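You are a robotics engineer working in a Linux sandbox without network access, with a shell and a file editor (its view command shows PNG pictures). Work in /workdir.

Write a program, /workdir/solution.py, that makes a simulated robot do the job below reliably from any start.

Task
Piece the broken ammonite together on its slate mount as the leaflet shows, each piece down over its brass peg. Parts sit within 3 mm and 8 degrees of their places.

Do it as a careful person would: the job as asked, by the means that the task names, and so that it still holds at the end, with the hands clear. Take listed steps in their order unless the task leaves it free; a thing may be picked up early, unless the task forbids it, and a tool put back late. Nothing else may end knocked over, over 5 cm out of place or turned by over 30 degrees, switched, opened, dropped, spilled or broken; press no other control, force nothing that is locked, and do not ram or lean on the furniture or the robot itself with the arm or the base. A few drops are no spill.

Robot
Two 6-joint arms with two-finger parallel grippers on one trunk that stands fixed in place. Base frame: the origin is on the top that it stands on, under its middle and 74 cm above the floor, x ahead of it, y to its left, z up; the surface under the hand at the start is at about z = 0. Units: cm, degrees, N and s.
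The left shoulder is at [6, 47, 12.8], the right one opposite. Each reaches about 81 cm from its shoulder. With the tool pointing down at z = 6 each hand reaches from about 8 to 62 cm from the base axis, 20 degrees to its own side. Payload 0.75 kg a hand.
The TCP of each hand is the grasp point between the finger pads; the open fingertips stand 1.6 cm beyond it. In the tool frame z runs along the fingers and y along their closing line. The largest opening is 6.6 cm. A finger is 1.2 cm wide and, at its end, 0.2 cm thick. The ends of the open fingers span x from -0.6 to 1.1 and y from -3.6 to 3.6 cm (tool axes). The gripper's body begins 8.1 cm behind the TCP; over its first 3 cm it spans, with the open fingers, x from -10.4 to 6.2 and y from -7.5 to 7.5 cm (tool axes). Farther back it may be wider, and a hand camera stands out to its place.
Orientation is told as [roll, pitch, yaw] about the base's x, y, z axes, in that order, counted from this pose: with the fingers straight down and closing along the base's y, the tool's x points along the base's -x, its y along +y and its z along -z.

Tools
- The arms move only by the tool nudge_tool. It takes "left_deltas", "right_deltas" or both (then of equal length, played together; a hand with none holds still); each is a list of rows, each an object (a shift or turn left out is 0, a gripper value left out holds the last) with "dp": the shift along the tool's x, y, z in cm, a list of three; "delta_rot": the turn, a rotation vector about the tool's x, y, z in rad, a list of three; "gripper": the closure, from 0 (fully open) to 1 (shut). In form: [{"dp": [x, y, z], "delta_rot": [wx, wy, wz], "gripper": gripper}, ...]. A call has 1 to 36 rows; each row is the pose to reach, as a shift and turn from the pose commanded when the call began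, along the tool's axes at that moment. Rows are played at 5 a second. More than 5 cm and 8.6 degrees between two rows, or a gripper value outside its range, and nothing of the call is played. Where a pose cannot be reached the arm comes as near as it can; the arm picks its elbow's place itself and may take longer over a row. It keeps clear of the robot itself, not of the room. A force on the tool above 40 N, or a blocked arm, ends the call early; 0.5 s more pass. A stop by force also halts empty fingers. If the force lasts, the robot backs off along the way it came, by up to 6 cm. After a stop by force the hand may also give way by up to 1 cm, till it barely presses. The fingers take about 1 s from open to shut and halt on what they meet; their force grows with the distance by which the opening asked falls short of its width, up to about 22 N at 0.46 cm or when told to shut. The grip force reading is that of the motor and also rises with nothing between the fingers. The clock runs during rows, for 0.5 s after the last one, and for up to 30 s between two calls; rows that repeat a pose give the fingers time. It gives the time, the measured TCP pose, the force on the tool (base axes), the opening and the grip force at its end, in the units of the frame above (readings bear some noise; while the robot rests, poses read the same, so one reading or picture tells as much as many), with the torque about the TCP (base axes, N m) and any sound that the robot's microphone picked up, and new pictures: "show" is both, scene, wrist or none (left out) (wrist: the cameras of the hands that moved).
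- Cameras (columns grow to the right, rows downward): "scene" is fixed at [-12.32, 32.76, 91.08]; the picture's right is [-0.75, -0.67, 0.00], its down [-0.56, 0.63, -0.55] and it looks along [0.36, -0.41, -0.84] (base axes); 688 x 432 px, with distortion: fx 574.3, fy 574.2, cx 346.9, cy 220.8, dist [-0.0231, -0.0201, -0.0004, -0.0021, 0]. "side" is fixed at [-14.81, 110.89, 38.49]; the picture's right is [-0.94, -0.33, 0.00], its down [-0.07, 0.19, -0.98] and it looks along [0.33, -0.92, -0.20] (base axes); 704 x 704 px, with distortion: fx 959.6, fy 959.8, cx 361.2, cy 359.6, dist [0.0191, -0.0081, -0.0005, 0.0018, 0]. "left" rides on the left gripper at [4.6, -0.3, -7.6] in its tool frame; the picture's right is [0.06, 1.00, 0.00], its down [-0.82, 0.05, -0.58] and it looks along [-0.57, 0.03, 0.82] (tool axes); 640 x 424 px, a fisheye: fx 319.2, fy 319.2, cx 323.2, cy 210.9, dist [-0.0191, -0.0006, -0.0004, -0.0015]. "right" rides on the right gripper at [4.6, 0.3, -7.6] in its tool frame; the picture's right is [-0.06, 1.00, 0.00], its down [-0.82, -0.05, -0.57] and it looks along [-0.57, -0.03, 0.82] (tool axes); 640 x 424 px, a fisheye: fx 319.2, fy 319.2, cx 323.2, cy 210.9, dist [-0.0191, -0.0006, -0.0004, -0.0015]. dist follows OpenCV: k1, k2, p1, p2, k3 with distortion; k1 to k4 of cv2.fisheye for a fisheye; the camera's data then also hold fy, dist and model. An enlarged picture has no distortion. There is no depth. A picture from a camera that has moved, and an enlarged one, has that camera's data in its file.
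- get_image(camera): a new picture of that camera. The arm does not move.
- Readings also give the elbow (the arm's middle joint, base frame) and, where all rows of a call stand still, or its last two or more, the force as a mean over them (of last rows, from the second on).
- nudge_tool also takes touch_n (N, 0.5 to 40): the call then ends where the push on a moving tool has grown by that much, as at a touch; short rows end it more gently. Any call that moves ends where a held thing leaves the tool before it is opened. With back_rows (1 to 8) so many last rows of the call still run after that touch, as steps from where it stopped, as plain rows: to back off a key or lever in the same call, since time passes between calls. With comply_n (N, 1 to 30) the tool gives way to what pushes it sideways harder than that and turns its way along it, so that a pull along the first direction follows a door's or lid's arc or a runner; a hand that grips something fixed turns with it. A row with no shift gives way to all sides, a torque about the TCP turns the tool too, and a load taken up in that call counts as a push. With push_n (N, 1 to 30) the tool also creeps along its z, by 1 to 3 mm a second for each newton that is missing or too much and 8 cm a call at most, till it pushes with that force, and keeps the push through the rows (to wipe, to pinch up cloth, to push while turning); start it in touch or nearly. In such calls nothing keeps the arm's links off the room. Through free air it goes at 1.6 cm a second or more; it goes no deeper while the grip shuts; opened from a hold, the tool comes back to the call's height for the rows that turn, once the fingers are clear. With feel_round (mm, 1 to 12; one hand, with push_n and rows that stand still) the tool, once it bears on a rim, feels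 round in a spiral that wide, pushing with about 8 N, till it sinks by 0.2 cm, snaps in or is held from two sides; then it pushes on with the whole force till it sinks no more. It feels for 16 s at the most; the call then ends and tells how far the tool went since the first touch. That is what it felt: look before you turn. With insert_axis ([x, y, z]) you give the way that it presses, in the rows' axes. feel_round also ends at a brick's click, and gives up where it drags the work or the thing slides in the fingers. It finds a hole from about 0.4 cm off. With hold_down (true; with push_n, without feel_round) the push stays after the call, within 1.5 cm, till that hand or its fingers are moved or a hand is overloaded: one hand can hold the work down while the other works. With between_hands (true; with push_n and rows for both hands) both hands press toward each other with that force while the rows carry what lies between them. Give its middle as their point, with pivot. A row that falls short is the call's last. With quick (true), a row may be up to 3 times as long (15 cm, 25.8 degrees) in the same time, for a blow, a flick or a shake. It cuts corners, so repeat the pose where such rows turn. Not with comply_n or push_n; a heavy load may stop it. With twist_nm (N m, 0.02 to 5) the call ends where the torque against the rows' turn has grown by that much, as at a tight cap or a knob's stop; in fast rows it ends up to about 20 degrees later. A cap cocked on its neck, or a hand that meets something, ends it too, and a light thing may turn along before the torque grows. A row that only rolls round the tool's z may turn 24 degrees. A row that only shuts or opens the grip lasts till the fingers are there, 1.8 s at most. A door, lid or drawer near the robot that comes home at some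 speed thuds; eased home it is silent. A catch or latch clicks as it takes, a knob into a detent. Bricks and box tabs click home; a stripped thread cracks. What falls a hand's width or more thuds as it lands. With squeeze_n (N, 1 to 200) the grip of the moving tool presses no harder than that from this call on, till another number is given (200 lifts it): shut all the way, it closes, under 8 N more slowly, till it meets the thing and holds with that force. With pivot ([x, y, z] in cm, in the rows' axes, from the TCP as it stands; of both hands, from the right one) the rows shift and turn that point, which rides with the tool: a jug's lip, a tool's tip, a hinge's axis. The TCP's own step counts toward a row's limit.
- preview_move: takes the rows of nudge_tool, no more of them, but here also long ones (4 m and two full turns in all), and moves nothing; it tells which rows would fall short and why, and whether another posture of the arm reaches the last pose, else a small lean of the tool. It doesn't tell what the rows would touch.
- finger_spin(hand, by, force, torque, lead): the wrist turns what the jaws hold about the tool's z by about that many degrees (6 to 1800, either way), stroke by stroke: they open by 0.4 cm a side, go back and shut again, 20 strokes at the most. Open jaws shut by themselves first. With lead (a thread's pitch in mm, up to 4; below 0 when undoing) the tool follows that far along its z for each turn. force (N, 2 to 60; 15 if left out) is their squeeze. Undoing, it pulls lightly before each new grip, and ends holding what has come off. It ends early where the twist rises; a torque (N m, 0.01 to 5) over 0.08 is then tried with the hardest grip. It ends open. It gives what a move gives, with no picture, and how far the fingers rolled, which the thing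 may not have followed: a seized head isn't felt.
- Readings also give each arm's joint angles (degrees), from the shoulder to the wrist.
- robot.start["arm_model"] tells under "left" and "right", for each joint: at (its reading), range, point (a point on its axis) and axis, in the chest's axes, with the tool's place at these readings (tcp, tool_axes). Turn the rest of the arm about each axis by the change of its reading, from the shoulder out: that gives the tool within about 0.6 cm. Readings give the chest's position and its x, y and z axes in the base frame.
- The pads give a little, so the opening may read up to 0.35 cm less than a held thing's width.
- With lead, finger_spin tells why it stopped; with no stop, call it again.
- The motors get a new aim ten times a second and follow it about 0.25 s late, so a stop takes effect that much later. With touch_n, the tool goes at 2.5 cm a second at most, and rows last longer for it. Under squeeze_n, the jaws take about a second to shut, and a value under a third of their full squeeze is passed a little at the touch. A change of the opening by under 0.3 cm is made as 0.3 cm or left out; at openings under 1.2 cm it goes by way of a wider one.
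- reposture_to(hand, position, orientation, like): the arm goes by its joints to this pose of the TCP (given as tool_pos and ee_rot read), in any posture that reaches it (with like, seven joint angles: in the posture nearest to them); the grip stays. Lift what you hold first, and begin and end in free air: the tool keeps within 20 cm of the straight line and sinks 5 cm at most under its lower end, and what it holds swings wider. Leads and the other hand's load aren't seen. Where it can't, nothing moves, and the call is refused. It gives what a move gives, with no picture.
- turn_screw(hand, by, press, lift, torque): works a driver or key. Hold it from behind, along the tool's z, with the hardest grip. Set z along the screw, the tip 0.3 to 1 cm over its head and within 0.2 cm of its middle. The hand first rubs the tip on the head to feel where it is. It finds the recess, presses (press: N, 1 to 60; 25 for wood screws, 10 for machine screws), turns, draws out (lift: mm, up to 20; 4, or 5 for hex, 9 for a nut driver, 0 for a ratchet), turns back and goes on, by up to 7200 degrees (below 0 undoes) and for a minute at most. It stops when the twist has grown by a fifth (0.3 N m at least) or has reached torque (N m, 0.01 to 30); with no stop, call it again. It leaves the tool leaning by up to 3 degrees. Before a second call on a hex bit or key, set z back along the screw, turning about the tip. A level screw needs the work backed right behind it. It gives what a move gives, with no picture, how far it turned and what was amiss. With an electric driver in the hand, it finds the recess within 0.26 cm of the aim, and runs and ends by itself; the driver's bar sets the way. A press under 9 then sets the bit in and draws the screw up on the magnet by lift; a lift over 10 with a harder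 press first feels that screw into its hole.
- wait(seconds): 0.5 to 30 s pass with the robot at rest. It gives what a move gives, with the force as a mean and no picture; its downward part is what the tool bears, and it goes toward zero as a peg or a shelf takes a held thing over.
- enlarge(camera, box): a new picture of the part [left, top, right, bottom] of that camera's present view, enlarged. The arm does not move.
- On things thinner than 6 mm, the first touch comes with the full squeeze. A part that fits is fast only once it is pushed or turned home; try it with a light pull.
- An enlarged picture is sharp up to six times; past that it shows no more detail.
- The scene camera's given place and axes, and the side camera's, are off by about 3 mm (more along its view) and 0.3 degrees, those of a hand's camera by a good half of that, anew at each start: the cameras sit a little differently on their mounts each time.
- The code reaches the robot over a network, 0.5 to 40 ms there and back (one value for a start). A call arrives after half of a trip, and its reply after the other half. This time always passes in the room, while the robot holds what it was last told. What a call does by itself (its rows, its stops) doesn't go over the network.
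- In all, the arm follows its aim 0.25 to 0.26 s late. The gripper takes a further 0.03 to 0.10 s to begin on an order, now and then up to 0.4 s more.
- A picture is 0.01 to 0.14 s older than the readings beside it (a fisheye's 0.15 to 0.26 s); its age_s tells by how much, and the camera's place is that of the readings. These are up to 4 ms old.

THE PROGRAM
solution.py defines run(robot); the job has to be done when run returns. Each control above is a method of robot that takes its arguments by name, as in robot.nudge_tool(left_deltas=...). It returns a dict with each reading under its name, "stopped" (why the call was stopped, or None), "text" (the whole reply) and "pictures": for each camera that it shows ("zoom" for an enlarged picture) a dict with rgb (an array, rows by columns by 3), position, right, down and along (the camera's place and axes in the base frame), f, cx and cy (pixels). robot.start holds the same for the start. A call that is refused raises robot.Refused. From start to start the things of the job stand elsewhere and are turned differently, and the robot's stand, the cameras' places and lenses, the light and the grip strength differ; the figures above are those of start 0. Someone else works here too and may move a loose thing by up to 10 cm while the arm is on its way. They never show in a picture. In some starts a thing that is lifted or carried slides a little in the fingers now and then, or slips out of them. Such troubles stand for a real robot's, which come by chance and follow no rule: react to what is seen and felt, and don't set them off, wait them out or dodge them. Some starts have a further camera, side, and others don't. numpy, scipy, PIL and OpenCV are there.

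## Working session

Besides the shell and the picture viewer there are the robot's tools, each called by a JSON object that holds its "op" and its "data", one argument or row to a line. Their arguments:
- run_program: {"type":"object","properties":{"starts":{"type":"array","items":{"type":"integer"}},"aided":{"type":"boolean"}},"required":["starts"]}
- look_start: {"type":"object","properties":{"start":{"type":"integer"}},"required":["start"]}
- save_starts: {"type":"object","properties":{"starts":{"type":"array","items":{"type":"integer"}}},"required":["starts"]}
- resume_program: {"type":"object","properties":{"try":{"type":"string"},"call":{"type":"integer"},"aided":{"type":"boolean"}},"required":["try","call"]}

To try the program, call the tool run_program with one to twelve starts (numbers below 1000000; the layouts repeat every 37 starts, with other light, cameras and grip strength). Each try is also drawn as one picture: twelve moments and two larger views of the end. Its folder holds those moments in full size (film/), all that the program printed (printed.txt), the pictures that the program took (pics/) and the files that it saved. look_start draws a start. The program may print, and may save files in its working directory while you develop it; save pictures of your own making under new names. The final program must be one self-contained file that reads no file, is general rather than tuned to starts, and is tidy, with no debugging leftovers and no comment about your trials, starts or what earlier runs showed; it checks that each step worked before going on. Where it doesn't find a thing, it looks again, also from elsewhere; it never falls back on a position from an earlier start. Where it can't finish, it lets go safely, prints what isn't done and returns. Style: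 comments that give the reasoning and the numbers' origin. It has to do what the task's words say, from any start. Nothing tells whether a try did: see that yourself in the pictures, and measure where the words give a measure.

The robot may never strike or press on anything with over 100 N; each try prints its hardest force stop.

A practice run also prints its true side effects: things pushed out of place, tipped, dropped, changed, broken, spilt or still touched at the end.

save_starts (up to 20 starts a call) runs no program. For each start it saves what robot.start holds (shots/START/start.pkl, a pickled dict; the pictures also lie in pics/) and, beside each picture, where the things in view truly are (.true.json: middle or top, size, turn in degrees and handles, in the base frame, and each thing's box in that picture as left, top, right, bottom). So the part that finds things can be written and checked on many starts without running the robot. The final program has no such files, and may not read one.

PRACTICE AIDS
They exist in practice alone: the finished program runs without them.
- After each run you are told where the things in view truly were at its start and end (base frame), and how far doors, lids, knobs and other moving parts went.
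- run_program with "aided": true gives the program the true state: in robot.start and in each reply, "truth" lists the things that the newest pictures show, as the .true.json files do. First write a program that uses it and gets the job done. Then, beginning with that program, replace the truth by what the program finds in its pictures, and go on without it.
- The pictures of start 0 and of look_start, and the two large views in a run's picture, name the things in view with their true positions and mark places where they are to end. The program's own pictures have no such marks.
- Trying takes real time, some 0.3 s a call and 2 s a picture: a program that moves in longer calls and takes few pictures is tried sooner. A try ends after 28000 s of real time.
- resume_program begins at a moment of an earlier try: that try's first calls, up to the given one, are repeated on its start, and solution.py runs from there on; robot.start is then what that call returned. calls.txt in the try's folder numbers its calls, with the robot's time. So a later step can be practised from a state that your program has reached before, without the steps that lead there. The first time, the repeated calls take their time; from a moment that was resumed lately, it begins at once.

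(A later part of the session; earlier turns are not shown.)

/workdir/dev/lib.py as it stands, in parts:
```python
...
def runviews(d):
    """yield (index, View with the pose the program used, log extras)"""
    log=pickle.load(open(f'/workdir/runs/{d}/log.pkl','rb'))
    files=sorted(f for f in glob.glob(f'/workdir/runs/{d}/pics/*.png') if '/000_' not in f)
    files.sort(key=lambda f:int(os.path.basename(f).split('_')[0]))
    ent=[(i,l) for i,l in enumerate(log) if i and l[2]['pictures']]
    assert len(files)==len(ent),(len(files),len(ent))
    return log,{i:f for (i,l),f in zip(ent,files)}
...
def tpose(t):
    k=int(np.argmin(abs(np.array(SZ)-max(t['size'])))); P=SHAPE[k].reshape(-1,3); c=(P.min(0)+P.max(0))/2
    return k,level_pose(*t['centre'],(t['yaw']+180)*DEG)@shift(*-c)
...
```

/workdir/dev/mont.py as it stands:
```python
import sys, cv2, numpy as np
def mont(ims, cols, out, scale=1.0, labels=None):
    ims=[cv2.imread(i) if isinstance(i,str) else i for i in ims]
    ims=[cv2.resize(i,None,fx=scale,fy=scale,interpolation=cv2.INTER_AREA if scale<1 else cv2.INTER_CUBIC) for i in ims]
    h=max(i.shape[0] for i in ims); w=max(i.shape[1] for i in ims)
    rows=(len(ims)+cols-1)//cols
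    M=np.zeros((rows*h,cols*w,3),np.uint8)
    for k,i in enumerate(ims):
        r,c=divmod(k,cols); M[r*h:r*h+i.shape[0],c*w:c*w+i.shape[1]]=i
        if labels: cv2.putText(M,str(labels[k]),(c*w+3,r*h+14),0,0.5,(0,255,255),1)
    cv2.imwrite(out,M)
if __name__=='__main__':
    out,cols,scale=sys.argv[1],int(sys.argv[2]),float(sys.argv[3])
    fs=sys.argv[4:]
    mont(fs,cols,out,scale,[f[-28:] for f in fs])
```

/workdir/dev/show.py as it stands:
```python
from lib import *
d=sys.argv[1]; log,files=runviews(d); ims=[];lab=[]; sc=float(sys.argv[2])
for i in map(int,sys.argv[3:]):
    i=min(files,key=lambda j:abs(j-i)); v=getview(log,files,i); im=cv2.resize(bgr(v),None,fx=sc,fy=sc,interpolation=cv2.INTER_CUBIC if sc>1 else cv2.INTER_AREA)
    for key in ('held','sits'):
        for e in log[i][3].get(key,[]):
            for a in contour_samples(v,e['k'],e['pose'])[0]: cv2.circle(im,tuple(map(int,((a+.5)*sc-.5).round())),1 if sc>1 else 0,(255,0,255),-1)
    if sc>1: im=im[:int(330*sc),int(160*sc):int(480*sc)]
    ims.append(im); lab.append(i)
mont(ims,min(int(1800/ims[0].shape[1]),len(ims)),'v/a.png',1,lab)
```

{"op": "run_program", "data": {
  "starts": [156,157,158,159,160,161],
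  "aided": true
}}

```text
start 156: the program ran to its end; ended at 908 s after 413 calls; force stops 0; side effects: none; picture: runs/016_start156/film.png
truly, at the start (base frame, cm): slate mount middle [24.9, 4.2, 1.8], turned -171.0 degrees; ammonite piece middle [38.6, -28.5, 2.8], turned -15.0 degrees; ammonite piece middle [39.4, 35.9, 2.7], turned 10.0 degrees; ammonite piece middle [26.1, 27.4, 2.5], turned -110.0 degrees; ammonite piece middle [26.5, -16.3, 2.4], turned 21.0 degrees; ammonite piece middle [43.9, -14.3, 2.2], turned 158.0 degrees; ammonite piece middle [40.8, 24.7, 2.1], turned -111.0 degrees; ammonite piece middle [25.7, -29.7, 2.0], turned -30.0 degrees; ammonite piece middle [26.7, 37.7, 1.9], turned 160.0 degrees; ammonite piece middle [34.5, 26.6, 1.8], turned -75.0 degrees; duster middle [29.7, -49.6, 2.3], its own corners [[35.3, -48.7, 0.1], [30.0, -58.4, 0.8], [25.6, -58.2, 0.1], [31.3, -38.8, 0.9]], 19% lying open; fossil board middle [33.5, -23.5, 0.4], turned -90.0 degrees; fossil board middle [33.5, 31.5, 0.4], turned -90.0 degrees
truly, at the end (base frame, cm): slate mount middle [24.9, 4.2, 1.8], turned -171.0 degrees; ammonite piece middle [38.6, -28.5, 2.8], turned -15.0 degrees; ammonite piece middle [39.4, 35.9, 2.7], turned 10.0 degrees; ammonite piece middle [26.1, 27.4, 2.5], turned -110.0 degrees; ammonite piece middle [26.5, -16.3, 2.4], turned 21.0 degrees; ammonite piece middle [29.0, -2.6, 3.0], turned -161.0 degrees; ammonite piece middle [23.8, -1.7, 2.9], turned 148.0 degrees; ammonite piece middle [21.8, 2.5, 2.8], turned 97.0 degrees; ammonite piece middle [23.6, 6.2, 2.7], turned 44.0 degrees; ammonite piece middle [27.2, 7.1, 2.6], turned -9.0 degrees; duster middle [29.7, -49.6, 2.3],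 its own corners [[35.3, -48.7, 0.1], [30.0, -58.4, 0.8], [25.6, -58.2, 0.1], [31.3, -38.8, 0.9]], 19% lying open; fossil board middle [33.5, 31.5, 0.4], turned -90.0 degrees; fossil board middle [33.5, -23.5, 0.4], turned -90.0 degrees
piece 1: injected drop
piece 2: the left arm stopped: stopped in row 5 (left hand): the held thing left the tool; the commanded pose is now the measured one
piece 3: injected drop
piece 4: injected drop
piece 4: the fingers did not get down beside it
piece 5: injected drop
piece 5: the fingers did not get down beside it
five done
Not done: pieces [6, 7, 8, 9] (1 is the smallest) are not seated.
calls 414 pics 129 cpu 68

start 157: the program ran to its end; ended at 895 s after 311 calls; force stops 1, the hardest at 43 N; side effects: none; picture: runs/016_start157/film.png
truly, at the start (base frame, cm): slate mount middle [30.4, -6.9, 1.8], turned -90.0 degrees; ammonite piece middle [37.7, -41.2, 2.8], turned 18.0 degrees; ammonite piece middle [43.5, 27.2, 2.7], turned -31.0 degrees; ammonite piece middle [26.5, 16.9, 2.5], turned -106.0 degrees; ammonite piece middle [26.4, -30.6, 2.4], turned 108.0 degrees; ammonite piece middle [40.9, -28.3, 2.2], turned -144.0 degrees; ammonite piece middle [43.1, 15.9, 2.1], turned 120.0 degrees; ammonite piece middle [25.8, -39.7, 2.0], turned -30.0 degrees; ammonite piece middle [25.9, 25.8, 1.9], turned 167.0 degrees; ammonite piece middle [34.7, 12.6, 1.8], turned -94.0 degrees; fossil board middle [33.5, 21.6, 0.4], turned -86.0 degrees; ammonite leaflet middle [59.3, -9.6, 13.3], turned -92.0 degrees; fossil board middle [33.5, -33.5, 0.4], turned -90.0 degrees
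truly, at the end (base frame, cm): slate mount middle [30.4, -7.1, 1.8], turned -89.0 degrees; ammonite piece middle [37.7, -41.2, 2.8], turned 18.0 degrees; ammonite piece middle [43.5, 27.2, 2.7], turned -31.0 degrees; ammonite piece middle [26.5, 16.9, 2.5], turned -106.0 degrees; ammonite piece middle [26.4, -30.6, 2.4], turned 108.0 degrees; ammonite piece middle [40.9, -28.3, 2.2], turned -144.0 degrees; ammonite piece middle [43.1, 15.9, 2.1], turned 120.0 degrees; ammonite piece middle [25.8, -39.7, 2.0], turned -30.0 degrees; ammonite piece middle [25.9, 25.8, 1.9], turned 167.0 degrees; ammonite piece middle [25.8, 7.6, 1.0], turned -174.0 degrees; duster middle [29.7, -59.6, 2.3], its own corners [[35.3, -58.7, 0.1], [30.1, -68.4, 0.8], [25.6, -68.2, 0.1], [31.3, -48.8, 0.9]], 19% lying open; fossil board middle [33.5, -33.5, 0.4], turned -90.0 degrees; fossil board middle [33.5, 21.6, 0.4], turned -86.0 degrees
piece 1: injected drop
piece 1: the fingers did not get down beside it
piece 1: the left arm stopped: stopped in row 4 (left hand): the held thing left the tool; the commanded pose is now the measured one
piece 1: the left arm stopped: stopped in row 3 (left hand): the held thing left the tool; the commanded pose is now the measured one
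piece 1: the left arm stopped: stopped in row 3 (left hand): the force on the tool passed its limit at 43 N (the readings are from after the stop); the commanded pose is now the measured one
piece 1: the left arm stopped: stopped in row 4 (left hand): the held thing left the tool; the commanded pose is now the measured one
piece 1: the left arm stopped: stopped in row 4 (left hand): the held thing left the tool; the commanded pose is now the measured one
piece 1: the fingers did not get down beside it
piece 1: the fingers did not get down beside it
piece 1: the fingers did not get down beside it
Not done: pieces [1, 2, 3, 4, 5, 6, 7, 8, 9] (1 is the smallest) are not seated.
calls 312 pics 115 cpu 199

start 158: the program ran to its end; ended at 1711 s after 487 calls; force stops 0; side effects: none; picture: runs/016_start158/film.png
truly, at the start (base frame, cm): slate mount middle [28.6, -8.4, 1.8], turned 2.0 degrees; ammonite piece middle [39.3, -40.9, 2.8], turned 6.0 degrees; ammonite piece middle [39.3, 26.0, 2.7], turned 10.0 degrees; ammonite piece middle [27.3, 18.7, 2.5], turned 72.0 degrees; ammonite piece middle [21.6, -28.1, 2.4], turned -31.0 degrees; ammonite piece middle [32.1, -29.7, 2.2], turned 160.0 degrees; ammonite piece middle [40.8, 13.3, 2.1], turned 10.0 degrees; ammonite piece middle [25.8, -39.7, 2.0], turned -30.0 degrees; ammonite piece middle [28.5, 28.7, 1.9], turned -87.0 degrees; ammonite piece middle [44.2, 7.1, 1.0], turned 8.0 degrees; fossil board middle [33.5, 21.5, 0.4], turned -90.0 degrees; ammonite leaflet middle [62.2, -4.9, 13.3], turned -88.0 degrees; fossil board middle [33.5, -33.5, 0.4], turned -90.0 degrees
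truly, at the end (base frame, cm): slate mount middle [28.6, -8.4, 1.8], turned 2.0 degrees; ammonite piece middle [39.3, -40.9, 2.8], turned 6.0 degrees; ammonite piece middle [39.3, 26.0, 2.7], turned 10.0 degrees; ammonite piece middle [27.3, 18.7, 2.5], turned 72.0 degrees; ammonite piece middle [21.6, -28.1, 2.4], turned -31.0 degrees; ammonite piece middle [32.1, -29.7, 2.2], turned 160.0 degrees; ammonite piece middle [40.8, 13.3, 2.1], turned 10.0 degrees; ammonite piece middle [25.8, -39.7, 2.0], turned -30.0 degrees; ammonite piece middle [31.5, -54.6, 1.3], turned 162.0 degrees; ammonite piece middle [26.0, -10.9, 2.6], turned 163.0 degrees; duster middle [29.1, -60.3, 2.1], its own corners [[35.1, -58.7, 0.1], [30.4, -69.4, 1.0], [25.3, -69.6, 0.1], [30.6, -49.6, 0.7]], 21% lying open; fossil board middle [33.5, -33.5, 0.4], turned -90.0 degrees; fossil board middle [33.5, 21.5, 0.4], turned -90.0 degrees
piece 1: injected drop
piece 2: the left arm stopped: stopped in row 5 (left hand): the held thing left the tool; the commanded pose is now the measured one
piece 2: it does not seem to sit in its outline
piece 2: its pose is not the same from one look to the next
piece 2: its pose is not the same from one look to the next
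piece 2: it is nowhere to be seen
piece 2: it is nowhere to be seen
piece 2: it is nowhere to be seen
piece 2: it is nowhere to be seen
Not done: pieces [2, 3, 4, 5, 6, 7, 8, 9] (1 is the smallest) are not seated.
calls 488 pics 200 cpu 564

start 159: the program ran to its end; ended at 1324 s after 492 calls; force stops 0; side effects: none; picture: runs/016_start159/film.png
truly, at the start (base frame, cm): slate mount middle [32.5, -1.0, 1.8], turned -90.0 degrees; ammonite piece middle [42.7, -34.4, 2.8], turned -47.0 degrees; ammonite piece middle [40.9, 31.4, 2.7], turned -17.0 degrees; ammonite piece middle [26.5, 22.6, 2.5], turned -111.0 degrees; ammonite piece middle [14.3, -17.0, 1.6], turned -6.0 degrees; ammonite piece middle [27.8, -19.7, 2.2], turned -151.0 degrees; ammonite piece middle [44.7, 21.2, 2.1], turned 27.0 degrees; ammonite piece middle [25.7, -34.7, 2.0], turned -30.0 degrees; ammonite piece middle [32.8, 33.6, 1.9], turned -93.0 degrees; ammonite piece middle [33.7, 16.3, 1.8], turned 167.0 degrees; fossil board middle [33.9, 26.6, 0.4], turned -91.0 degrees; ammonite leaflet middle [60.9, 3.0, 13.3], turned -86.0 degrees; fossil board middle [33.5, -28.5, 0.4], turned -90.0 degrees
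truly, at the end (base frame, cm): slate mount middle [32.5, -1.1, 1.8], turned -90.0 degrees; ammonite piece middle [42.7, -34.4, 2.8], turned -47.0 degrees; ammonite piece middle [40.9, 31.4, 2.7], turned -17.0 degrees; ammonite piece middle [26.5, 22.6, 2.5], turned -111.0 degrees; ammonite piece middle [14.3, -17.0, 1.6], turned -6.0 degrees; ammonite piece middle [27.8, -19.7, 2.2], turned -151.0 degrees; ammonite piece middle [44.7, 21.2, 2.1], turned 27.0 degrees; ammonite piece middle [37.2, -16.2, 1.7], turned -170.0 degrees; ammonite piece middle [30.3, -2.1, 2.7], turned 124.0 degrees; ammonite piece middle [30.1, 1.6, 2.6], turned 72.0 degrees; duster middle [29.7, -54.6, 2.3], its own corners [[35.3, -53.7, 0.1], [30.0, -63.4, 0.8], [25.6, -63.2, 0.1], [31.3, -43.8, 0.9]], 19% lying open; fossil board middle [33.5, -28.5, 0.4], turned -90.0 degrees; fossil board middle [33.9, 26.6, 0.4], turned -91.0 degrees
piece 1: injected drop
piece 1: the fingers did not get down beside it
piece 1: the left arm stopped: stopped in row 3 (left hand): the held thing left the tool; the commanded pose is now the measured one
piece 1: the fingers did not get down beside it
piece 1: the left arm stopped: stopped in row 4 (left hand): the held thing left the tool; the commanded pose is now the measured one
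piece 1: the left arm stopped: stopped in row 3 (left hand): the held thing left the tool; the commanded pose is now the measured one
piece 2: injected drop
piece 2: the fingers did not get down beside it
piece 3: injected drop
piece 3: the fingers did not get down beside it
piece 3: the fingers did not get down beside it
piece 3: the fingers did not get down beside it
piece 3: the fingers did not get down beside it
piece 3: the fingers did not get down beside it
piece 3: the fingers did not get down beside it
piece 3: the fingers did not get down beside it
piece 3: the fingers did not get down beside it
piece 3: the fingers did not get down beside it
Not done: pieces [3, 4, 5, 6, 7, 8, 9] (1 is the smallest) are not seated.
calls 493 pics 166 cpu 211

start 160: the program ran to its end; ended at 1128 s after 476 calls; force stops 0; side effects: none; picture: runs/016_start160/film.png
truly, at the start (base frame, cm): slate mount middle [34.2, -11.4, 1.8], turned -89.0 degrees; ammonite piece middle [42.1, -41.6, 2.8], turned 20.0 degrees; ammonite piece middle [45.3, 23.5, 2.7], turned 123.0 degrees; ammonite piece middle [31.7, 7.4, 2.5], turned 8.0 degrees; ammonite piece middle [20.8, -32.0, 2.4], turned -51.0 degrees; ammonite piece middle [39.6, -31.3, 2.2], turned 29.0 degrees; ammonite piece middle [41.8, 9.1, 2.1], turned 133.0 degrees; ammonite piece middle [25.7, -44.7, 2.0], turned -30.0 degrees; ammonite piece middle [29.0, 20.2, 1.9], turned 176.0 degrees; ammonite piece middle [36.1, 16.4, 1.8], turned 155.0 degrees; fossil board middle [33.5, 16.5, 0.4], turned -90.0 degrees; ammonite leaflet middle [60.1, -7.9, 13.3], turned -95.0 degrees; fossil board middle [33.5, -38.5, 0.4], turned -90.0 degrees
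truly, at the end (base frame, cm): slate mount middle [34.2, -11.4, 1.8], turned -89.0 degrees; ammonite piece middle [42.1, -41.7, 2.8], turned 20.0 degrees; ammonite piece middle [45.3, 23.3, 2.7], turned 123.0 degrees; ammonite piece middle [31.6, 7.5, 2.5], turned 20.0 degrees; ammonite piece middle [20.8, -32.0, 2.4], turned -51.0 degrees; ammonite piece middle [41.5, -8.4, 3.0], turned -75.0 degrees; ammonite piece middle [39.8, -13.3, 2.9], turned -131.0 degrees; ammonite piece middle [35.4, -14.7, 2.8], turned 178.0 degrees; ammonite piece middle [31.9, -12.5, 2.7], turned 125.0 degrees; ammonite piece middle [31.7, -8.7, 2.6], turned 73.0 degrees; fossil board middle [33.5, -38.5, 0.4], turned -90.0 degrees; duster middle [29.7, -64.6, 2.3], its own corners [[35.3, -63.7, 0.1], [30.0, -73.4, 0.8], [25.6, -73.2, 0.1], [31.3, -53.8, 0.9]], 19% lying open; fossil board middle [33.6, 16.3, 0.4], turned -90.0 degrees
piece 1: injected drop
piece 1: the fingers did not get down beside it
piece 2: injected drop
piece 2: the fingers did not get down beside it
piece 3: injected drop
piece 3: the fingers did not get down beside it
piece 4: injected drop
piece 4: the fingers did not get down beside it
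piece 5: injected drop
piece 5: the fingers did not get down beside it
five done
Not done: pieces [6, 7, 8, 9] (1 is the smallest) are not seated.
calls 477 pics 147 cpu 117

start 161: the program ran to its end; ended at 1282 s after 546 calls; force stops 0; side effects: none; picture: runs/016_start161/film.png
truly, at the start (base frame, cm): slate mount middle [31.9, -5.6, 1.8], turned 4.0 degrees; ammonite piece middle [48.1, -39.3, 2.5], turned 85.0 degrees; ammonite piece middle [39.7, 26.4, 2.7], turned 8.0 degrees; ammonite piece middle [26.1, 18.3, 2.5], turned -112.0 degrees; ammonite piece middle [26.4, -25.6, 2.4], turned 160.0 degrees; ammonite piece middle [34.5, -35.1, 2.2], turned 80.0 degrees; ammonite piece middle [44.9, 16.0, 2.1], turned 96.0 degrees; ammonite piece middle [25.8, -39.7, 2.0], turned -30.0 degrees; ammonite piece middle [27.1, 28.6, 1.9], turned 158.0 degrees; ammonite piece middle [34.4, 17.2, 1.8], turned -77.0 degrees; fossil board middle [33.6, 22.2, 0.4], turned -92.0 degrees; ammonite leaflet middle [59.9, 0.4, 13.3], turned -95.0 degrees; fossil board middle [33.5, -33.5, 0.4], turned -90.0 degrees
truly, at the end (base frame, cm): slate mount middle [31.9, -5.5, 1.8], turned 4.0 degrees; ammonite piece middle [48.1, -39.3, 2.5], turned 85.0 degrees; ammonite piece middle [39.8, 25.7, 2.7], turned 11.0 degrees; ammonite piece middle [26.2, 18.1, 2.5], turned -112.0 degrees; ammonite piece middle [26.4, -25.6, 2.4], turned 160.0 degrees; ammonite piece middle [28.7, 1.7, 3.0], turned 14.0 degrees; ammonite piece middle [33.6, 0.1, 2.9], turned -38.0 degrees; ammonite piece middle [35.3, -4.2, 2.8], turned -90.0 degrees; ammonite piece middle [33.1, -7.7, 2.7], turned -143.0 degrees; ammonite piece middle [29.3, -8.2, 2.6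], turned 166.0 degrees; duster middle [29.7, -59.6, 2.3], its own corners [[35.3, -58.7, 0.1], [30.1, -68.4, 0.8], [25.6, -68.2, 0.1], [31.3, -48.8, 0.9]], 19% lying open; fossil board middle [33.5, -33.5, 0.4], turned -90.0 degrees; fossil board middle [33.7, 21.9, 0.4], turned -92.0 degrees
piece 1: injected drop
piece 2: injected drop
piece 3: injected drop
piece 4: injected drop
piece 5: injected drop
five done
Not done: pieces [6, 7, 8, 9] (1 is the smallest) are not seated.
calls 547 pics 152 cpu 102
```

```bash
cd /workdir; grep -v survey runs/016_start158/notes.txt | cut -c1-190 | sed -n 1,75p
```

```text
[16] calibrated right 7 1.78 [29.39 -8.55] 2.08 [ 0.01  0.07  0.05  0.03 -0.67 -0.91  0.2  -0.18  0.11 -0.   -0.   -0.41 -0.29 -1.35 -0.   -0.97  1.43  2.28 -1.03  1.16  0.88]
[32] calibrated left 7 2.06 [29.39 -8.55] 2.08 [ 0.38  0.26 -0.   -0.07 -0.25 -0.24  0.06 -0.08 -0.15  0.06 -0.14 -0.39  0.56 -1.58  0.02  0.27 -0.02 -0.37 -0.85  1.    0.66]
[65] PLAN 0 left lean 2.75 opening 4.12 [38.1  -0.23  1.6 ] tilt 0.00
[70] sight 0 0.99 [44.95  7.44 -0.11] tilt 0.02 roll 0.02 moved 0.24
[73] at grasp [-0.08  0.05  0.47] 4.10 short -0.88
[75] in hand 2.07 [ 0.02 -0.07 -0.01  0.13  0.02 -0.43] 0.90 0.90
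[81] INJECTED DROP 0 [23.9  5.   2.1]
[81] SETBACK piece 1 injected drop
[89] sight 0 0.92 [24.26  4.82 -0.02] tilt 0.02 roll -0.01 moved 1.84
[89] PLAN 0 right lean 12.02 opening 2.92 seat
[95] sight 0 0.97 [24.31  4.88  0.06] tilt 0.04 roll -0.04 moved 0.11
[98] at grasp [ 0.05 -0.12 -0.37] 2.86 short 0.10
[100] in hand 2.03 [ 0.01 -0.1  -0.01  0.22 -0.09 -0.04] 0.94 0.94
[102] in hand 2.03 [ 0.   -0.01 -0.    0.04 -0.09  0.11] 0.93 0.93
[104] in hand 2.03 [-0.    0.   -0.01  0.01 -0.06  0.01] 0.93 0.93
[104] mount 166 167 [ 0.    0.01  0.03  0.07  0.12 -0.02]
[106] in hand 2.03 [-0.   -0.   -0.02  0.05 -0.12  0.1 ] 0.88 0.88
[107] over [-0.05 -0.05  1.02 -0.1   0.15  0.11]
[108] over [-0.03  0.07  1.04 -0.07  0.22  0.51]
[109] over [ 0.08  0.01  1.06 -0.35  0.01  0.47]
[110] down [ 0.03  0.02 -0.05 -0.02 -0.18  0.45]
[111] in hand 2.03 [ 0.02  0.01  0.17  0.07 -0.06 -0.56] 0.69 0.81
[116] sits 0 [ 0.    0.01  0.28 -0.03 -0.46 -0.54] 0.92
[116] PLAN 1 left lean 0.51 opening 4.29 [38.1  -0.23  1.6 ] tilt 0.00
[121] sight 1 0.99 [29.33 28.56  0.9 ] tilt 0.02 roll 0.02 moved 0.24
[124] at grasp [-0.16  0.1  -0.07] 4.30 short -0.41
[126] in hand 2.27 [-0.02 -0.08 -0.07  0.19  0.1  -0.19] 0.92 0.92
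[128] STOPPED stopped in row 5 (left hand): the held thing left the tool; the commanded pose is now the measured one
[128] SETBACK piece 2 the left arm stopped: stopped in row 5 (left hand): the held thing left the tool; the commanded pose is now the measured one
[136] inspect 0 1 1023
[142] sight 1 0.95 [29.3  31.51  0.8 ] tilt 0.01 roll 0.00 moved 3.40
[142] PLAN 1 left lean 0.01 opening 4.29 [38.1  -0.27  1.6 ] tilt 0.00
[146] on top? 0.68 0.67 [29.18 31.47  0.88] 0.00
[146] sight 1 0.68 [29.74 31.61  0.22] tilt 16.23 roll -16.22 moved 1.13
[152] sight 1 0.95 [29.3  31.5   0.77] tilt 0.01 roll 0.00 moved 0.03
[152] PLAN 1 left lean 0.01 opening 4.29 [38.1  -0.27  1.6 ] tilt 0.00
[157] sight 1 1.00 [29.21 31.48  0.88] tilt 0.01 roll 0.01 moved 0.14
[160] at grasp [0.05 0.   0.05] 4.30 short -0.52
[162] in hand 2.21 [-0.04 -0.05 -0.07  0.19  0.08 -0.64] 0.95 0.95
[166] in hand 2.21 [-0.01  0.01 -0.01  0.07  0.22 -0.24] 0.92 0.92
[168] laid [ 0.15  0.03  0.01  0.13 -0.23 -0.22] 0.01
[172] PLAN 1 right lean 0.26 opening 4.29 seat
[178] sight 1 1.00 [38.07 -0.38  1.66] tilt 0.06 roll 0.03 moved 0.14
[181] at grasp [-0.22  0.13  0.52] 4.25 short -1.00
[183] in hand 2.23 [-0.01 -0.08 -0.02  0.02  0.35 -2.18] 0.70 0.98
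[185] in hand 2.23 [ 0.    0.   -0.    0.03  0.16 -0.08] 0.97 0.97
[187] in hand 2.21 [ 0.   -0.01  0.02 -0.06 -0.22 -0.15] 0.99 0.99
[187] mount 108 110 [-0.    0.03 -0.03  0.09  0.04  0.01]
[189] in hand 2.21 [ 0.01 -0.   -0.   -0.1  -0.07 -0.07] 0.99 0.99
[190] over [ 0.18 -0.14  1.31 -0.01  0.32 -0.3 ]
[191] over [-0.02  0.15  1.31  0.37  0.78 -0.81]
[192] over [ 0.04 -0.06  1.33 -0.24  0.67 -0.59]
[193] down [-0.08 -0.02  0.09  0.04 -0.18 -0.5 ]
[194] in hand 2.21 [-0.01  0.    0.01 -0.   -0.01 -0.04] 0.96 0.96
[199] sits 1 [ 0.02  0.   -0.27 -0.21  0.04  3.38] 0.64
[199] SETBACK piece 2 it does not seem to sit in its outline
[207] on top? 0.34 0.66 [ 30.48 -11.2    1.33] 0.15
[207] sight 1 0.69 [ 30.48 -11.2    1.33] tilt 22.13 roll -21.98 moved 1.21
[213] on top? 0.31 0.62 [ 30.29 -10.74   0.18] 0.41
[213] sight 1 0.31 [20.87 -4.74  1.48] tilt 119.94 roll -120.33 moved 16.67
[226] PLAN 1 left lean 31.47 opening 4.29 [38.15 -2.24  1.6 ] tilt 0.00
[230] on top? 0.55 0.53 [36.26 25.26  2.2 ] 0.00
[230] sight 1 0.55 [36.26 25.25  2.19] tilt 85.46 roll -75.63 moved 16.42
[236] on top? 0.46 0.45 [37.57 10.71  0.39] 0.18
[236] sight 1 0.46 [37.81 10.79  1.01] tilt 112.39 roll 112.48 moved 5.53
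[242] on top? 0.49 0.55 [26.64 -6.2   1.3 ] 0.26
[242] sight 1 0.49 [40.64 12.54  0.39] tilt 15.39 roll -0.77 moved 4.17
[253] SOUND heard thud
[257] PLAN 1 left lean 35.96 opening 4.29 [38.15 -2.24  3.82] tilt 180.00
[262] on top? 0.21 0.38 [38.66 10.65  2.59] 0.00
[262] sight 1 0.21 [38.58 11.69  2.95] tilt 131.53 roll -139.18 moved 1.87
[268] on top? 0.51 0.55 [39.87 10.69  0.4 ] 0.28
[268] sight 1 0.51 [39.8  10.71  0.57] tilt 99.68 roll -99.74 moved 5.23
[274] on top? 0.25 0.57 [25.96 -5.92  1.32] 0.31
[274] sight 1 0.25 [39.3  12.49  4.14] tilt 141.38 roll -155.50 moved 0.69
```

```bash
cd /workdir && grep -v -E "survey|sight|on top" runs/016_start157/notes.txt | cut -c1-150 | sed -n 3,60p; echo; grep -v -E "survey|on top" runs/016_start159/notes.txt | grep -A42 "DROP 2" | cut -c1-150; grep sight runs/016_start157/notes.txt | tail -n 22 | awk 'NR%3==0'
```

```text
[49] PLAN 0 left lean 3.43 opening 4.12 seat
[56] at grasp [-0.03  0.11 -0.01] 4.10 short -0.39
[58] in hand 2.05 [ 0.01 -0.08 -0.07 -0.    0.24 -1.19] 0.86 0.95
[60] in hand 2.05 [-0.    0.    0.   -0.03  0.04 -0.07] 0.94 0.94
[65] INJECTED DROP 0 [24.43  8.19  2.1 ]
[65] SETBACK piece 1 injected drop
[73] PLAN 0 left lean 0.01 opening 2.92 seat
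[80] at grasp [ 0.01  0.18 -0.98] 2.70 short 0.58
[80] SETBACK piece 1 the fingers did not get down beside it
[88] PLAN 0 left lean 0.02 opening 2.92 seat
[95] at grasp [-0.07 -0.07 -1.04] 2.68 short 0.64
[97] in hand 1.78 [ 0.02  0.06  0.04  4.03  0.14 -1.21] 0.68 0.98
[98] STOPPED stopped in row 4 (left hand): the held thing left the tool; the commanded pose is now the measured one
[98] SETBACK piece 1 the left arm stopped: stopped in row 4 (left hand): the held thing left the tool; the commanded pose is now the measured one
[162] PLAN 0 left lean 0.02 opening 2.92 seat
[170] at grasp [-0.09 -0.19 -1.  ] 2.74 short 0.60
[172] in hand 1.83 [ 0.01  0.02 -0.    4.03  0.12  1.16] 0.79 0.99
[173] STOPPED stopped in row 3 (left hand): the held thing left the tool; the commanded pose is now the measured one
[173] SETBACK piece 1 the left arm stopped: stopped in row 3 (left hand): the held thing left the tool; the commanded pose is now the measured one
[187] PLAN 0 left lean 6.00 opening 2.92 seat
[194] at grasp [ 0.04  0.34 -1.04] 2.77 short 0.71
[195] STOPPED stopped in row 3 (left hand): the force on the tool passed its limit at 43 N (the readings are from after the stop); the commanded pose 
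[195] SETBACK piece 1 the left arm stopped: stopped in row 3 (left hand): the force on the tool passed its limit at 43 N (the readings are from after 
[210] PLAN 0 left lean 6.01 opening 2.92 seat
[217] at grasp [ 0.1   0.18 -1.01] 2.79 short 0.53
[219] in hand 1.89 [ 0.15  0.14  0.    5.3  -1.32 -5.79] 0.41 1.00
[220] STOPPED stopped in row 4 (left hand): the held thing left the tool; the commanded pose is now the measured one
[220] SETBACK piece 1 the left arm stopped: stopped in row 4 (left hand): the held thing left the tool; the commanded pose is now the measured one
[234] PLAN 0 left lean 0.01 opening 2.92 seat
[242] at grasp [-0.   -0.14 -1.05] 2.65 short 0.65
[244] in hand 1.92 [ 0.06  0.06  0.03  3.13  2.25 -1.31] 0.62 0.93
[245] STOPPED stopped in row 4 (left hand): the held thing left the tool; the commanded pose is now the measured one
[245] SETBACK piece 1 the left arm stopped: stopped in row 4 (left hand): the held thing left the tool; the commanded pose is now the measured one
[259] PLAN 0 left lean 24.02 opening 2.92 seat
[267] at grasp [-0.41 -0.45 -1.16] 2.83 short 1.08
[267] SETBACK piece 1 the fingers did not get down beside it
[275] PLAN 0 right lean 24.02 opening 2.92 seat
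[285] at grasp [ 0.04 -0.08 -1.32] 3.03 short 0.92
[285] SETBACK piece 1 the fingers did not get down beside it
[293] PLAN 0 left lean 24.01 opening 2.92 seat
[301] at grasp [-0.34 -0.49 -1.2 ] 2.81 short 0.84
[301] SETBACK piece 1 the fingers did not get down beside it

[327] INJECTED DROP 2 [ 37.61 -15.75   2.1 ]
[327] SETBACK piece 3 injected drop
[335] sight 2 0.96 [ 37.05 -15.45   0.79] tilt 59.32 roll 59.09 moved 2.98
[335] PLAN 2 right lean 30.69 opening 3.28 [ 34.82 -10.69   2.26] tilt 39.00
[339] sight 2 0.81 [ 36.98 -15.61   0.47] tilt 54.47 roll 53.77 moved 0.59
[342] at grasp [-0.07  0.12 -2.06] 3.22 short 1.92
[342] SETBACK piece 3 the fingers did not get down beside it
[350] sight 2 0.96 [ 37.04 -15.45   0.76] tilt 58.92 roll 58.70 moved 0.57
[350] PLAN 2 right lean 31.25 opening 3.28 [ 36.49 -10.78   2.26] tilt 39.00
[355] sight 2 0.98 [ 37.02 -15.5    0.79] tilt 57.85 roll 57.67 moved 0.12
[358] at grasp [-0.03  0.02 -1.63] 3.25 short 1.50
[358] SETBACK piece 3 the fingers did not get down beside it
[382] sight 2 0.91 [ 36.97 -15.45   0.77] tilt 58.18 roll 57.99 moved 0.19
[382] PLAN 2 right lean 31.82 opening 3.28 [ 39.83 -10.11   2.26] tilt 39.00
[388] sight 2 0.89 [ 37.01 -15.46   0.81] tilt 56.93 roll 56.76 moved 0.09
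[391] at grasp [ 0.04 -0.05 -1.61] 3.25 short 1.40
[391] SETBACK piece 3 the fingers did not get down beside it
[399] sight 2 0.99 [ 37.02 -15.46   0.77] tilt 58.02 roll 57.84 moved 0.09
[399] PLAN 2 right lean 32.07 opening 3.28 [ 34.82 -10.69   2.26] tilt 39.00
[403] sight 2 1.00 [ 37.04 -15.42   0.84] tilt 59.13 roll 58.96 moved 0.10
[406] at grasp [-0.07  0.16 -1.48] 3.25 short 1.30
[406] SETBACK piece 3 the fingers did not get down beside it
[414] sight 2 0.95 [ 37.04 -15.48   0.79] tilt 58.12 roll 57.94 moved 0.12
[414] PLAN 2 right lean 31.98 opening 3.28 [ 39.83 -10.11   2.26] tilt 39.00
[418] sight 2 0.90 [ 37.04 -15.46   0.82] tilt 57.32 roll 57.14 moved 0.08
[421] at grasp [-0.06  0.03 -1.62] 3.19 short 1.50
[421] SETBACK piece 3 the fingers did not get down beside it
[429] sight 2 0.99 [ 37.02 -15.45   0.79] tilt 58.56 roll 58.36 moved 0.09
[429] PLAN 2 right lean 31.51 opening 3.28 [ 29.07 -10.45   2.26] tilt 39.00
[434] sight 2 0.91 [ 37.02 -15.43   0.81] tilt 58.19 roll 58.02 moved 0.07
[437] at grasp [-0.   -0.11 -1.55] 3.25 short 1.38
[437] SETBACK piece 3 the fingers did not get down beside it
[445] sight 2 0.99 [ 37.01 -15.45   0.78] tilt 58.26 roll 58.08 moved 0.06
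[445] PLAN 2 right lean 31.74 opening 3.28 [ 34.82 -10.69   2.26] tilt 39.00
[449] sight 2 0.99 [ 37.03 -15.45   0.85] tilt 58.67 roll 58.50 moved 0.09
[452] at grasp [-0.09 -0.01 -1.57] 3.25 short 1.34
[452] SETBACK piece 3 the fingers did not get down beside it
[460] sight 2 0.98 [ 37.   -15.44   0.77] tilt 58.69 roll 58.51 moved 0.11
[460] PLAN 2 right lean 31.42 opening 3.28 [ 36.49 -10.78   2.26] tilt 39.00
[465] sight 2 0.98 [ 37.03 -15.49   0.79] tilt 57.75 roll 57.56 moved 0.10
[468] at grasp [-0.02 -0.01 -1.65] 3.25 short 1.52
[468] SETBACK piece 3 the fingers did not get down beside it
[476] sight 2 0.97 [ 37.01 -15.48   0.82] tilt 58.04 roll 57.86 moved 0.07
[77] sight 0 0.99 [24.34  8.46  0.11] tilt 0.03 roll 0.02 moved 0.09
[162] sight 0 0.98 [24.34  8.32  0.01] tilt 0.02 roll 0.00 moved 0.60
[191] sight 0 0.99 [24.36  8.35  0.08] tilt 0.02 roll 0.01 moved 0.11
[234] sight 0 0.94 [24.51  8.03 -0.03] tilt 0.01 roll 0.00 moved 1.65
[264] sight 0 0.98 [24.6   8.15  0.04] tilt 0.03 roll -0.01 moved 0.07
[293] sight 0 0.85 [24.6   8.01  0.  ] tilt 0.01 roll -0.00 moved 0.17
```

```bash
cd /workdir/dev && python show.py 016_start158 0.9 189 194 199 203 205 207 && cat t19.py && python t19.py 016_start158 right 192 202; python - <<'E'
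from lib import *
log,files=runviews('016_start158')
for i in list(range(186,214))+[224,252,256,262]:
    if log[i][2]['pictures']:
        T=[t for t in log[i][2].get('truth') or [] if 'piece' in t['name'] and tpose(t)[0]==1]
        print(i,[(t['centre'],t['yaw'],t['size']) for t in T])
E
```

```text
from lib import *
d=sys.argv[1]; s=sys.argv[2]
log=pickle.load(open(f'/workdir/runs/{d}/log.pkl','rb'))
for i in range(int(sys.argv[3]),int(sys.argv[4])):
    n,kw,r,e=log[i]
    rows=kw.get(s+'_deltas') or []
    if n=='get_image': continue
    print(i,len(rows),r.get('time_s'),r.get(s+'_tool_pos'),r.get(s+'_ee_rot'),r.get(s+'_grip_width'),r.get(s+'_wrist_force'),r.get(s+'_joint angles'))
    t=[l for l in r['text'].split('\n') if not l.startswith(('left_','right_','time','chest','truth'))]
    if len(sys.argv)>5: print('     ',str(t)[:400])
192 6 474.5 [30.4, -11.49, 4.59] [-0.9, 2.5, 27.9] 2.21 [-2.9, -4.0, -0.7] [55.4, 23.1, 0.0, 93.7, 0.4, 65.9, 27.2]
193 11 477.2 [30.27, -11.54, 3.34] [-0.5, 1.7, 28.0] 2.21 [-0.1, 0.1, 18.1] [55.4, 23.5, 0.0, 95.8, 0.4, 62.6, 27.2]
195 5 478.8 [30.27, -11.55, 3.34] [-0.4, 1.5, 28.0] 2.21 [2.3, 3.7, 14.9] [55.4, 23.3, 0.0, 96.0, 0.4, 62.3, 27.2]
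196 3 480.1 [30.48, -11.87, 3.35] [-0.7, 1.5, 28.1] 3.13 [3.8, -0.4, 11.8] [55.1, 23.2, 0.0, 96.2, 0.1, 62.3, 27.0]
197 15 483.6 [30.38, -12.05, 10.66] [-0.6, 0.9, 28.0] 3.22 [1.2, 0.4, -4.2] [55.2, 16.9, 0.0, 90.8, -0.1, 73.4, 27.2]
198 3 485.1 [30.37, -12.03, 10.84] [-0.3, 0.8, 28.1] 6.61 [2.2, 4.1, -3.1] [55.1, 16.7, 0.0, 90.8, 0.1, 73.4, 26.9]
200 5 486.7 [30.38, -12.01, 10.97] [-0.3, 0.9, 28.1] 6.61 [-1.1, -0.5, -4.2] [55.1, 16.7, 0.0, 90.5, 0.1, 73.7, 26.9]
201 3 487.8 [30.42, -11.99, 11.03] [-0.3, 0.8, 28.1] 6.61 [-0.3, 0.3, -4.3] [55.1, 16.6, 0.0, 90.5, 0.1, 73.7, 26.9]
187 [([29.9, -10.5, 8.0], -144.0, [5.0, 2.8, 2.2])]
189 [([30.0, -11.0, 3.7], -144.0, [5.0, 2.8, 2.2])]
194 [([29.7, -10.6, 2.7], -145.0, [5.0, 2.8, 2.2])]
199 [([28.6, -9.2, 10.3], -144.0, [5.0, 2.8, 2.2])]
203 [([27.2, -8.1, 18.6], 130.0, [5.0, 2.8, 2.2])]
205 [([23.5, -15.4, 17.0], -120.0, [5.0, 2.8, 2.2])]
207 [([32.3, -16.6, 18.1], -11.0, [5.0, 2.8, 2.2])]
209 [([30.1, -12.5, 16.9], -6.0, [5.0, 2.8, 2.2])]
211 [([21.3, -12.4, 15.7], -115.0, [5.0, 2.8, 2.2])]
213 [([24.2, -4.3, 17.4], 135.0, [5.0, 2.8, 2.2])]
252 [([32.2, -44.5, 23.4], -177.0, [5.0, 2.8, 2.2])]
262 [([31.5, -54.6, 1.3], 162.0, [5.0, 2.8, 2.2])]
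```

View /workdir/dev/v/a.png

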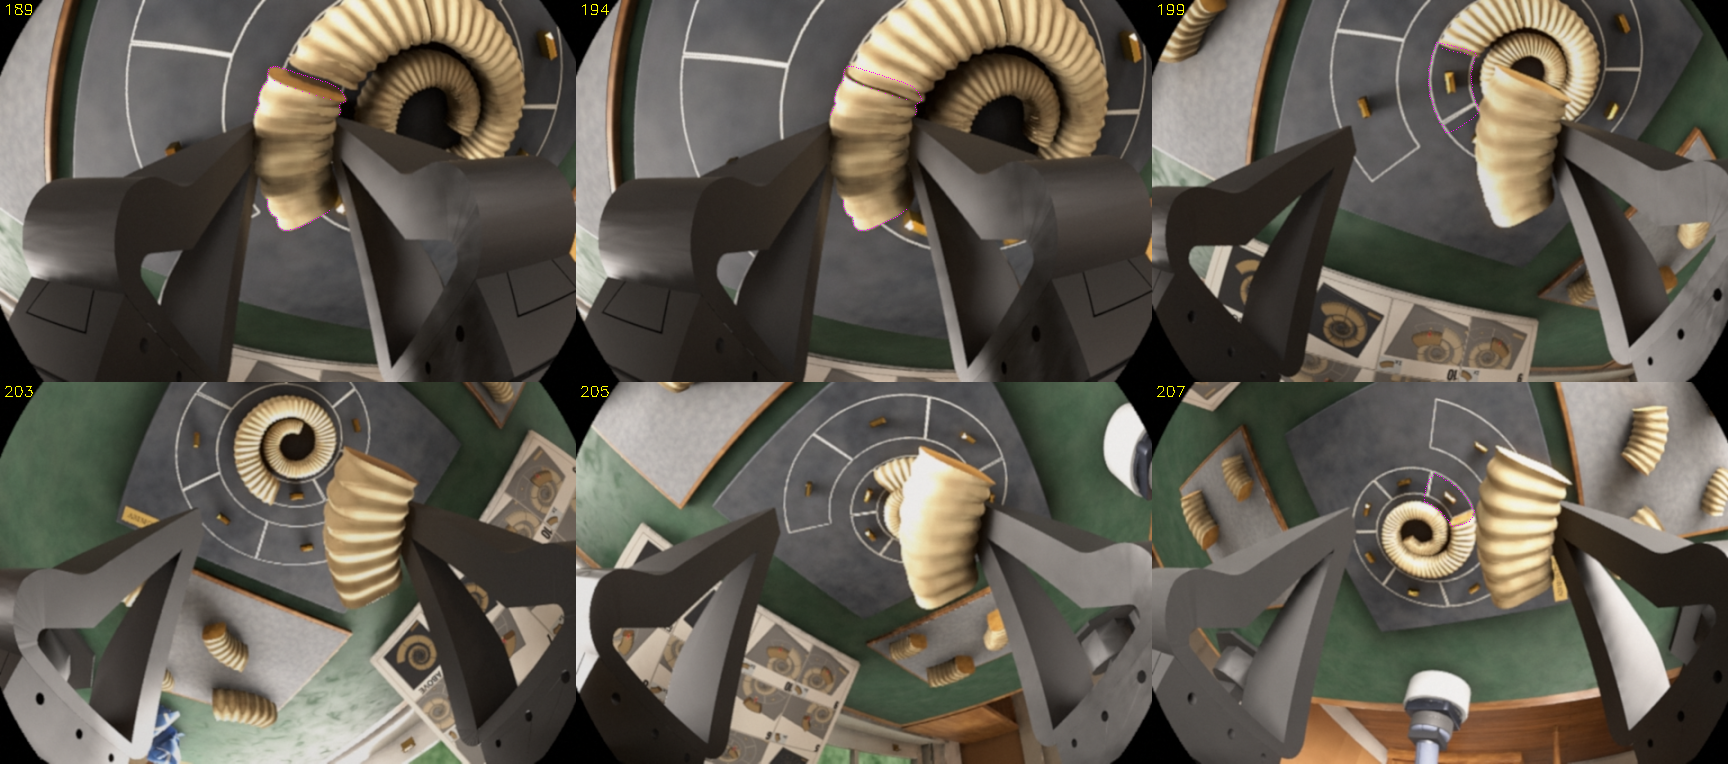

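```bash
cd /workdir
for s in 156 159 160 161; do echo == $s; grep -v -E "survey|on top|over |mount|down \[|sits" runs/016_start$s/notes.txt | grep -A11 "INJECTED" | grep -E "INJECTED|at grasp|PLAN|STOPPED|in hand" | cut -c1-110 | head -44; done
```

```text
== 156
[68] INJECTED DROP 0 [18.58 16.64  2.1 ]
[76] PLAN 0 left lean 6.32 opening 2.92 [15.6   5.21  2.16] tilt 39.00
[84] at grasp [-0.01  0.04  0.02] 2.90 short -0.43
[86] in hand 1.89 [ 0.11 -0.1  -0.08 -0.08  0.5  -0.47] 0.70 0.87
[90] in hand 1.89 [ 0.   -0.03 -0.01 -0.03  0.15  0.24] 0.89 0.89
[97] PLAN 0 left lean 0.00 opening 4.12 seat
[104] at grasp [-0.04  0.22 -0.04] 4.10 short -0.36
[187] INJECTED DROP 2 [29.1  -8.28  2.1 ]
[195] PLAN 2 right lean 6.26 opening 3.28 [17.47 -5.27  2.26] tilt 39.00
[203] at grasp [ 0.06 -0.07 -0.01] 3.30 short -0.53
[205] in hand 2.24 [ 0.01 -0.14 -0.06 -2.66 -0.18 -0.55] 0.78 0.89
[209] in hand 2.22 [ 0.   -0.   -0.01 -0.05  0.01 -0.01] 0.97 0.97
[216] PLAN 2 left lean 0.00 opening 4.48 seat
[225] at grasp [ 0.01  0.02 -0.06] 4.50 short -0.50
[260] INJECTED DROP 3 [26.94 18.37  2.1 ]
[268] PLAN 3 left lean 22.22 opening 3.50 [12.92 10.51  2.32] tilt 39.00
[275] at grasp [-0.05 -0.07 -1.39] 3.35 short 0.95
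[283] PLAN 3 left lean 21.58 opening 3.50 [12.92 10.51  2.32] tilt 39.00
[290] at grasp [ 0.06  0.05 -1.23] 3.37 short 0.73
[292] in hand 2.37 [-0.1   0.17 -0.1   7.15 -0.53 12.9 ] 0.55 0.82
[361] INJECTED DROP 4 [31.4  -8.55  2.1 ]
[369] PLAN 4 right lean 11.97 opening 3.73 seat
[376] at grasp [ 0.01 -0.19 -1.05] 3.56 short 0.56
[384] PLAN 4 right lean 11.97 opening 3.73 seat
[391] at grasp [-0.04  0.14 -0.98] 3.59 short 0.49
[393] in hand 2.67 [-0.01 -0.07 -0.07  0.1  -0.45  4.94] 0.35 0.99
== 159
[67] INJECTED DROP 0 [36.47 13.57  2.1 ]
[75] PLAN 0 left lean 0.01 opening 2.92 seat
[83] at grasp [-0.02 -0.1  -0.91] 2.83 short 0.51
[91] PLAN 0 left lean 12.01 opening 2.92 seat
[98] at grasp [ 0.19  0.15 -1.07] 2.83 short 0.66
[100] in hand 1.71 [ 0.07 -0.07 -0.09 -0.03  0.08  0.19] 0.64 0.86
[243] INJECTED DROP 1 [26.78 14.11  2.1 ]
[251] PLAN 1 left lean 9.39 opening 3.09 [29.94 -9.81  2.21] tilt 39.00
[258] at grasp [ 0.    0.13 -1.13] 2.94 short 0.65
[266] PLAN 1 left lean 8.85 opening 3.09 [25.88  7.88  2.21] tilt 39.00
[274] at grasp [ 0.11  0.04 -1.05] 2.91 short 0.59
[276] in hand 2.10 [ 0.1   0.04 -0.19  2.76 -3.25  3.27] 0.74 0.97
[327] INJECTED DROP 2 [ 37.61 -15.75   2.1 ]
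[335] PLAN 2 right lean 30.69 opening 3.28 [ 34.82 -10.69   2.26] tilt 39.00
[342] at grasp [-0.07  0.12 -2.06] 3.22 short 1.92
[350] PLAN 2 right lean 31.25 opening 3.28 [ 36.49 -10.78   2.26] tilt 39.00
[358] at grasp [-0.03  0.02 -1.63] 3.25 short 1.50
== 160
[69] INJECTED DROP 0 [35.71  1.7   2.1 ]
[77] PLAN 0 left lean 7.02 opening 2.92 [29.09 -3.64  2.16] tilt 39.00
[84] at grasp [ 0.12 -0.62 -0.63] 2.83 short 0.22
[92] PLAN 0 left lean 6.64 opening 2.92 [29.09 -3.64  2.16] tilt 39.00
[100] at grasp [ 0.12 -0.25 -0.52] 2.87 short 0.20
[102] in hand 1.94 [ 0.01 -0.07 -0.05 -5.64  3.44 -5.86] 0.43 0.82
[158] INJECTED DROP 1 [34.48  1.71  2.1 ]
[166] PLAN 1 right lean 8.69 opening 3.09 [ 32.94 -21.64   2.21] tilt 39.00
[174] at grasp [ 0.04 -0.3  -1.11] 3.12 short 0.73
[182] PLAN 1 right lean 7.90 opening 3.09 [ 33.02 -21.33   2.21] tilt 39.00
[189] at grasp [ 0.09  0.35 -0.74] 3.02 short 0.28
[191] in hand 2.10 [ 0.07  0.02 -0.06  0.55  1.32  8.63] 0.55 0.89
[245] INJECTED DROP 2 [ 29.59 -27.45   2.1 ]
[253] PLAN 2 right lean 11.12 opening 3.28 seat
[261] at grasp [ 0.13 -0.03 -0.9 ] 3.13 short 0.43
[269] PLAN 2 right lean 11.88 opening 3.28 seat
[276] at grasp [-0.03  0.08 -0.9 ] 3.14 short 0.37
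[278] in hand 2.18 [ 0.03 -0.04 -0.1   0.29  0.5   5.37] 0.29 0.89
[320] INJECTED DROP 3 [41.62  1.69  2.1 ]
[328] PLAN 3 right lean 30.91 opening 3.50 [28.9  -3.64  2.32] tilt 39.00
[337] at grasp [ 0.13 -0.67 -0.75] 3.43 short 0.40
[345] PLAN 3 left lean 49.68 opening 4.70 [29.62 -3.65  1.6 ] tilt 0.00
[353] at grasp [-0.2  -0.77 -0.43] 4.64 short 0.86
[355] in hand 2.47 [-0.03 -0.09 -0.08  0.19 -0.26 -1.16] 0.94 0.94
[413] INJECTED DROP 4 [ 36.27 -28.31   2.1 ]
[421] PLAN 4 right lean 21.47 opening 3.73 seat
[429] at grasp [ 0.   -0.08 -1.05] 3.66 short 0.66
[437] PLAN 4 right lean 21.04 opening 3.73 seat
[444] at grasp [ 0.02  0.08 -1.04] 3.68 short 0.67
[446] in hand 2.69 [-0.05 -0.11 -0.03 -0.25  0.02  1.38] 0.67 0.96
== 161
[67] INJECTED DROP 0 [34.43  6.75  2.1 ]
[75] PLAN 0 left lean 34.86 opening 2.92 [20.82  2.72  3.42] tilt 90.00
[82] at grasp [ 0.23  0.11 -0.23] 2.92 short -0.17
[84] in hand 2.07 [-0.02 -0.14  0.02 -0.11  0.03  1.21] 0.67 0.94
[88] in hand 2.07 [-0.    0.01  0.03  0.06 -0.09 -0.03] 0.88 0.88
[94] PLAN 0 left lean 50.56 opening 4.12 [39.77  0.18  1.6 ] tilt 0.00
[102] at grasp [0.2  0.11 0.19] 4.07 short -0.59
[155] INJECTED DROP 1 [29.76  6.94  2.1 ]
[163] PLAN 1 left lean 9.23 opening 3.09 [41.86 -1.08  2.21] tilt 39.00
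[171] at grasp [-0.1  -0.09  0.11] 3.07 short -0.48
[173] in hand 2.04 [ 0.03 -0.01 -0.03  0.08 -0.16 -0.13] 0.92 0.92
[177] in hand 2.04 [ 0.   -0.04 -0.04 -0.19  0.81 -0.21] 0.87 0.94
[184] PLAN 1 right lean 6.00 opening 4.29 seat
[190] PLAN 1 right lean 3.62 opening 4.29 [42.11 -5.69  3.82] tilt 180.00
[298] INJECTED DROP 2 [ 34.28 -19.39   2.1 ]
[306] PLAN 2 right lean 7.81 opening 3.28 [42.23 -8.33  2.26] tilt 39.00
[313] at grasp [0.01 0.01 0.01] 3.29 short -0.45
[315] in hand 2.26 [-0.03 -0.01 -0.06  0.2   0.64 -0.08] 0.93 0.93
[319] in hand 2.26 [-0.01 -0.01 -0.01  0.05  0.04 -0.13] 0.94 0.94
[326] PLAN 2 right lean 0.00 opening 4.48 seat
[331] PLAN 2 right lean 45.89 opening 4.48 [42.14 -6.72  3.86] tilt 90.00
[414] INJECTED DROP 3 [36.64  6.99  2.1 ]
[422] PLAN 3 left lean 45.46 opening 4.70 [43.01  2.79  2.32] tilt 39.00
[430] at grasp [-0.34 -0.65 -0.54] 4.62 short 0.93
[432] in hand 2.33 [ 0.03 -0.22 -0.03 -0.29 -0.05  1.56] 0.81 0.99
[436] in hand 2.33 [-0.01 -0.03  0.    0.1   0.11 -0.06] 0.98 0.98
[443] PLAN 3 left lean 0.00 opening 4.70 seat
[447] PLAN 3 right lean 43.68 opening 3.50 [42.3  -9.63  1.6 ] tilt 0.00
[510] INJECTED DROP 4 [ 34.24 -19.14   2.1 ]
[518] PLAN 4 right lean 6.01 opening 3.73 seat
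[526] at grasp [ 0.01 -0.1  -0.92] 3.59 short 0.10
[528] in hand 2.63 [ 0.03 -0.01 -0.07  0.05  0.17  5.61] 0.37 0.98
[530] in hand 2.63 [-0.02 -0.04 -0.05 -0.01  1.54 -1.59] 0.84 0.97
[532] in hand 2.63 [-0.01  0.    0.    0.06  0.09 -0.08] 1.00 1.00
[534] in hand 2.63 [ 0.   -0.   -0.    0.01  0.04 -0.06] 0.99 0.99
[540] in hand 2.63 [-0.01 -0.01 -0.01  0.09  0.05 -0.17] 0.97 0.97
```

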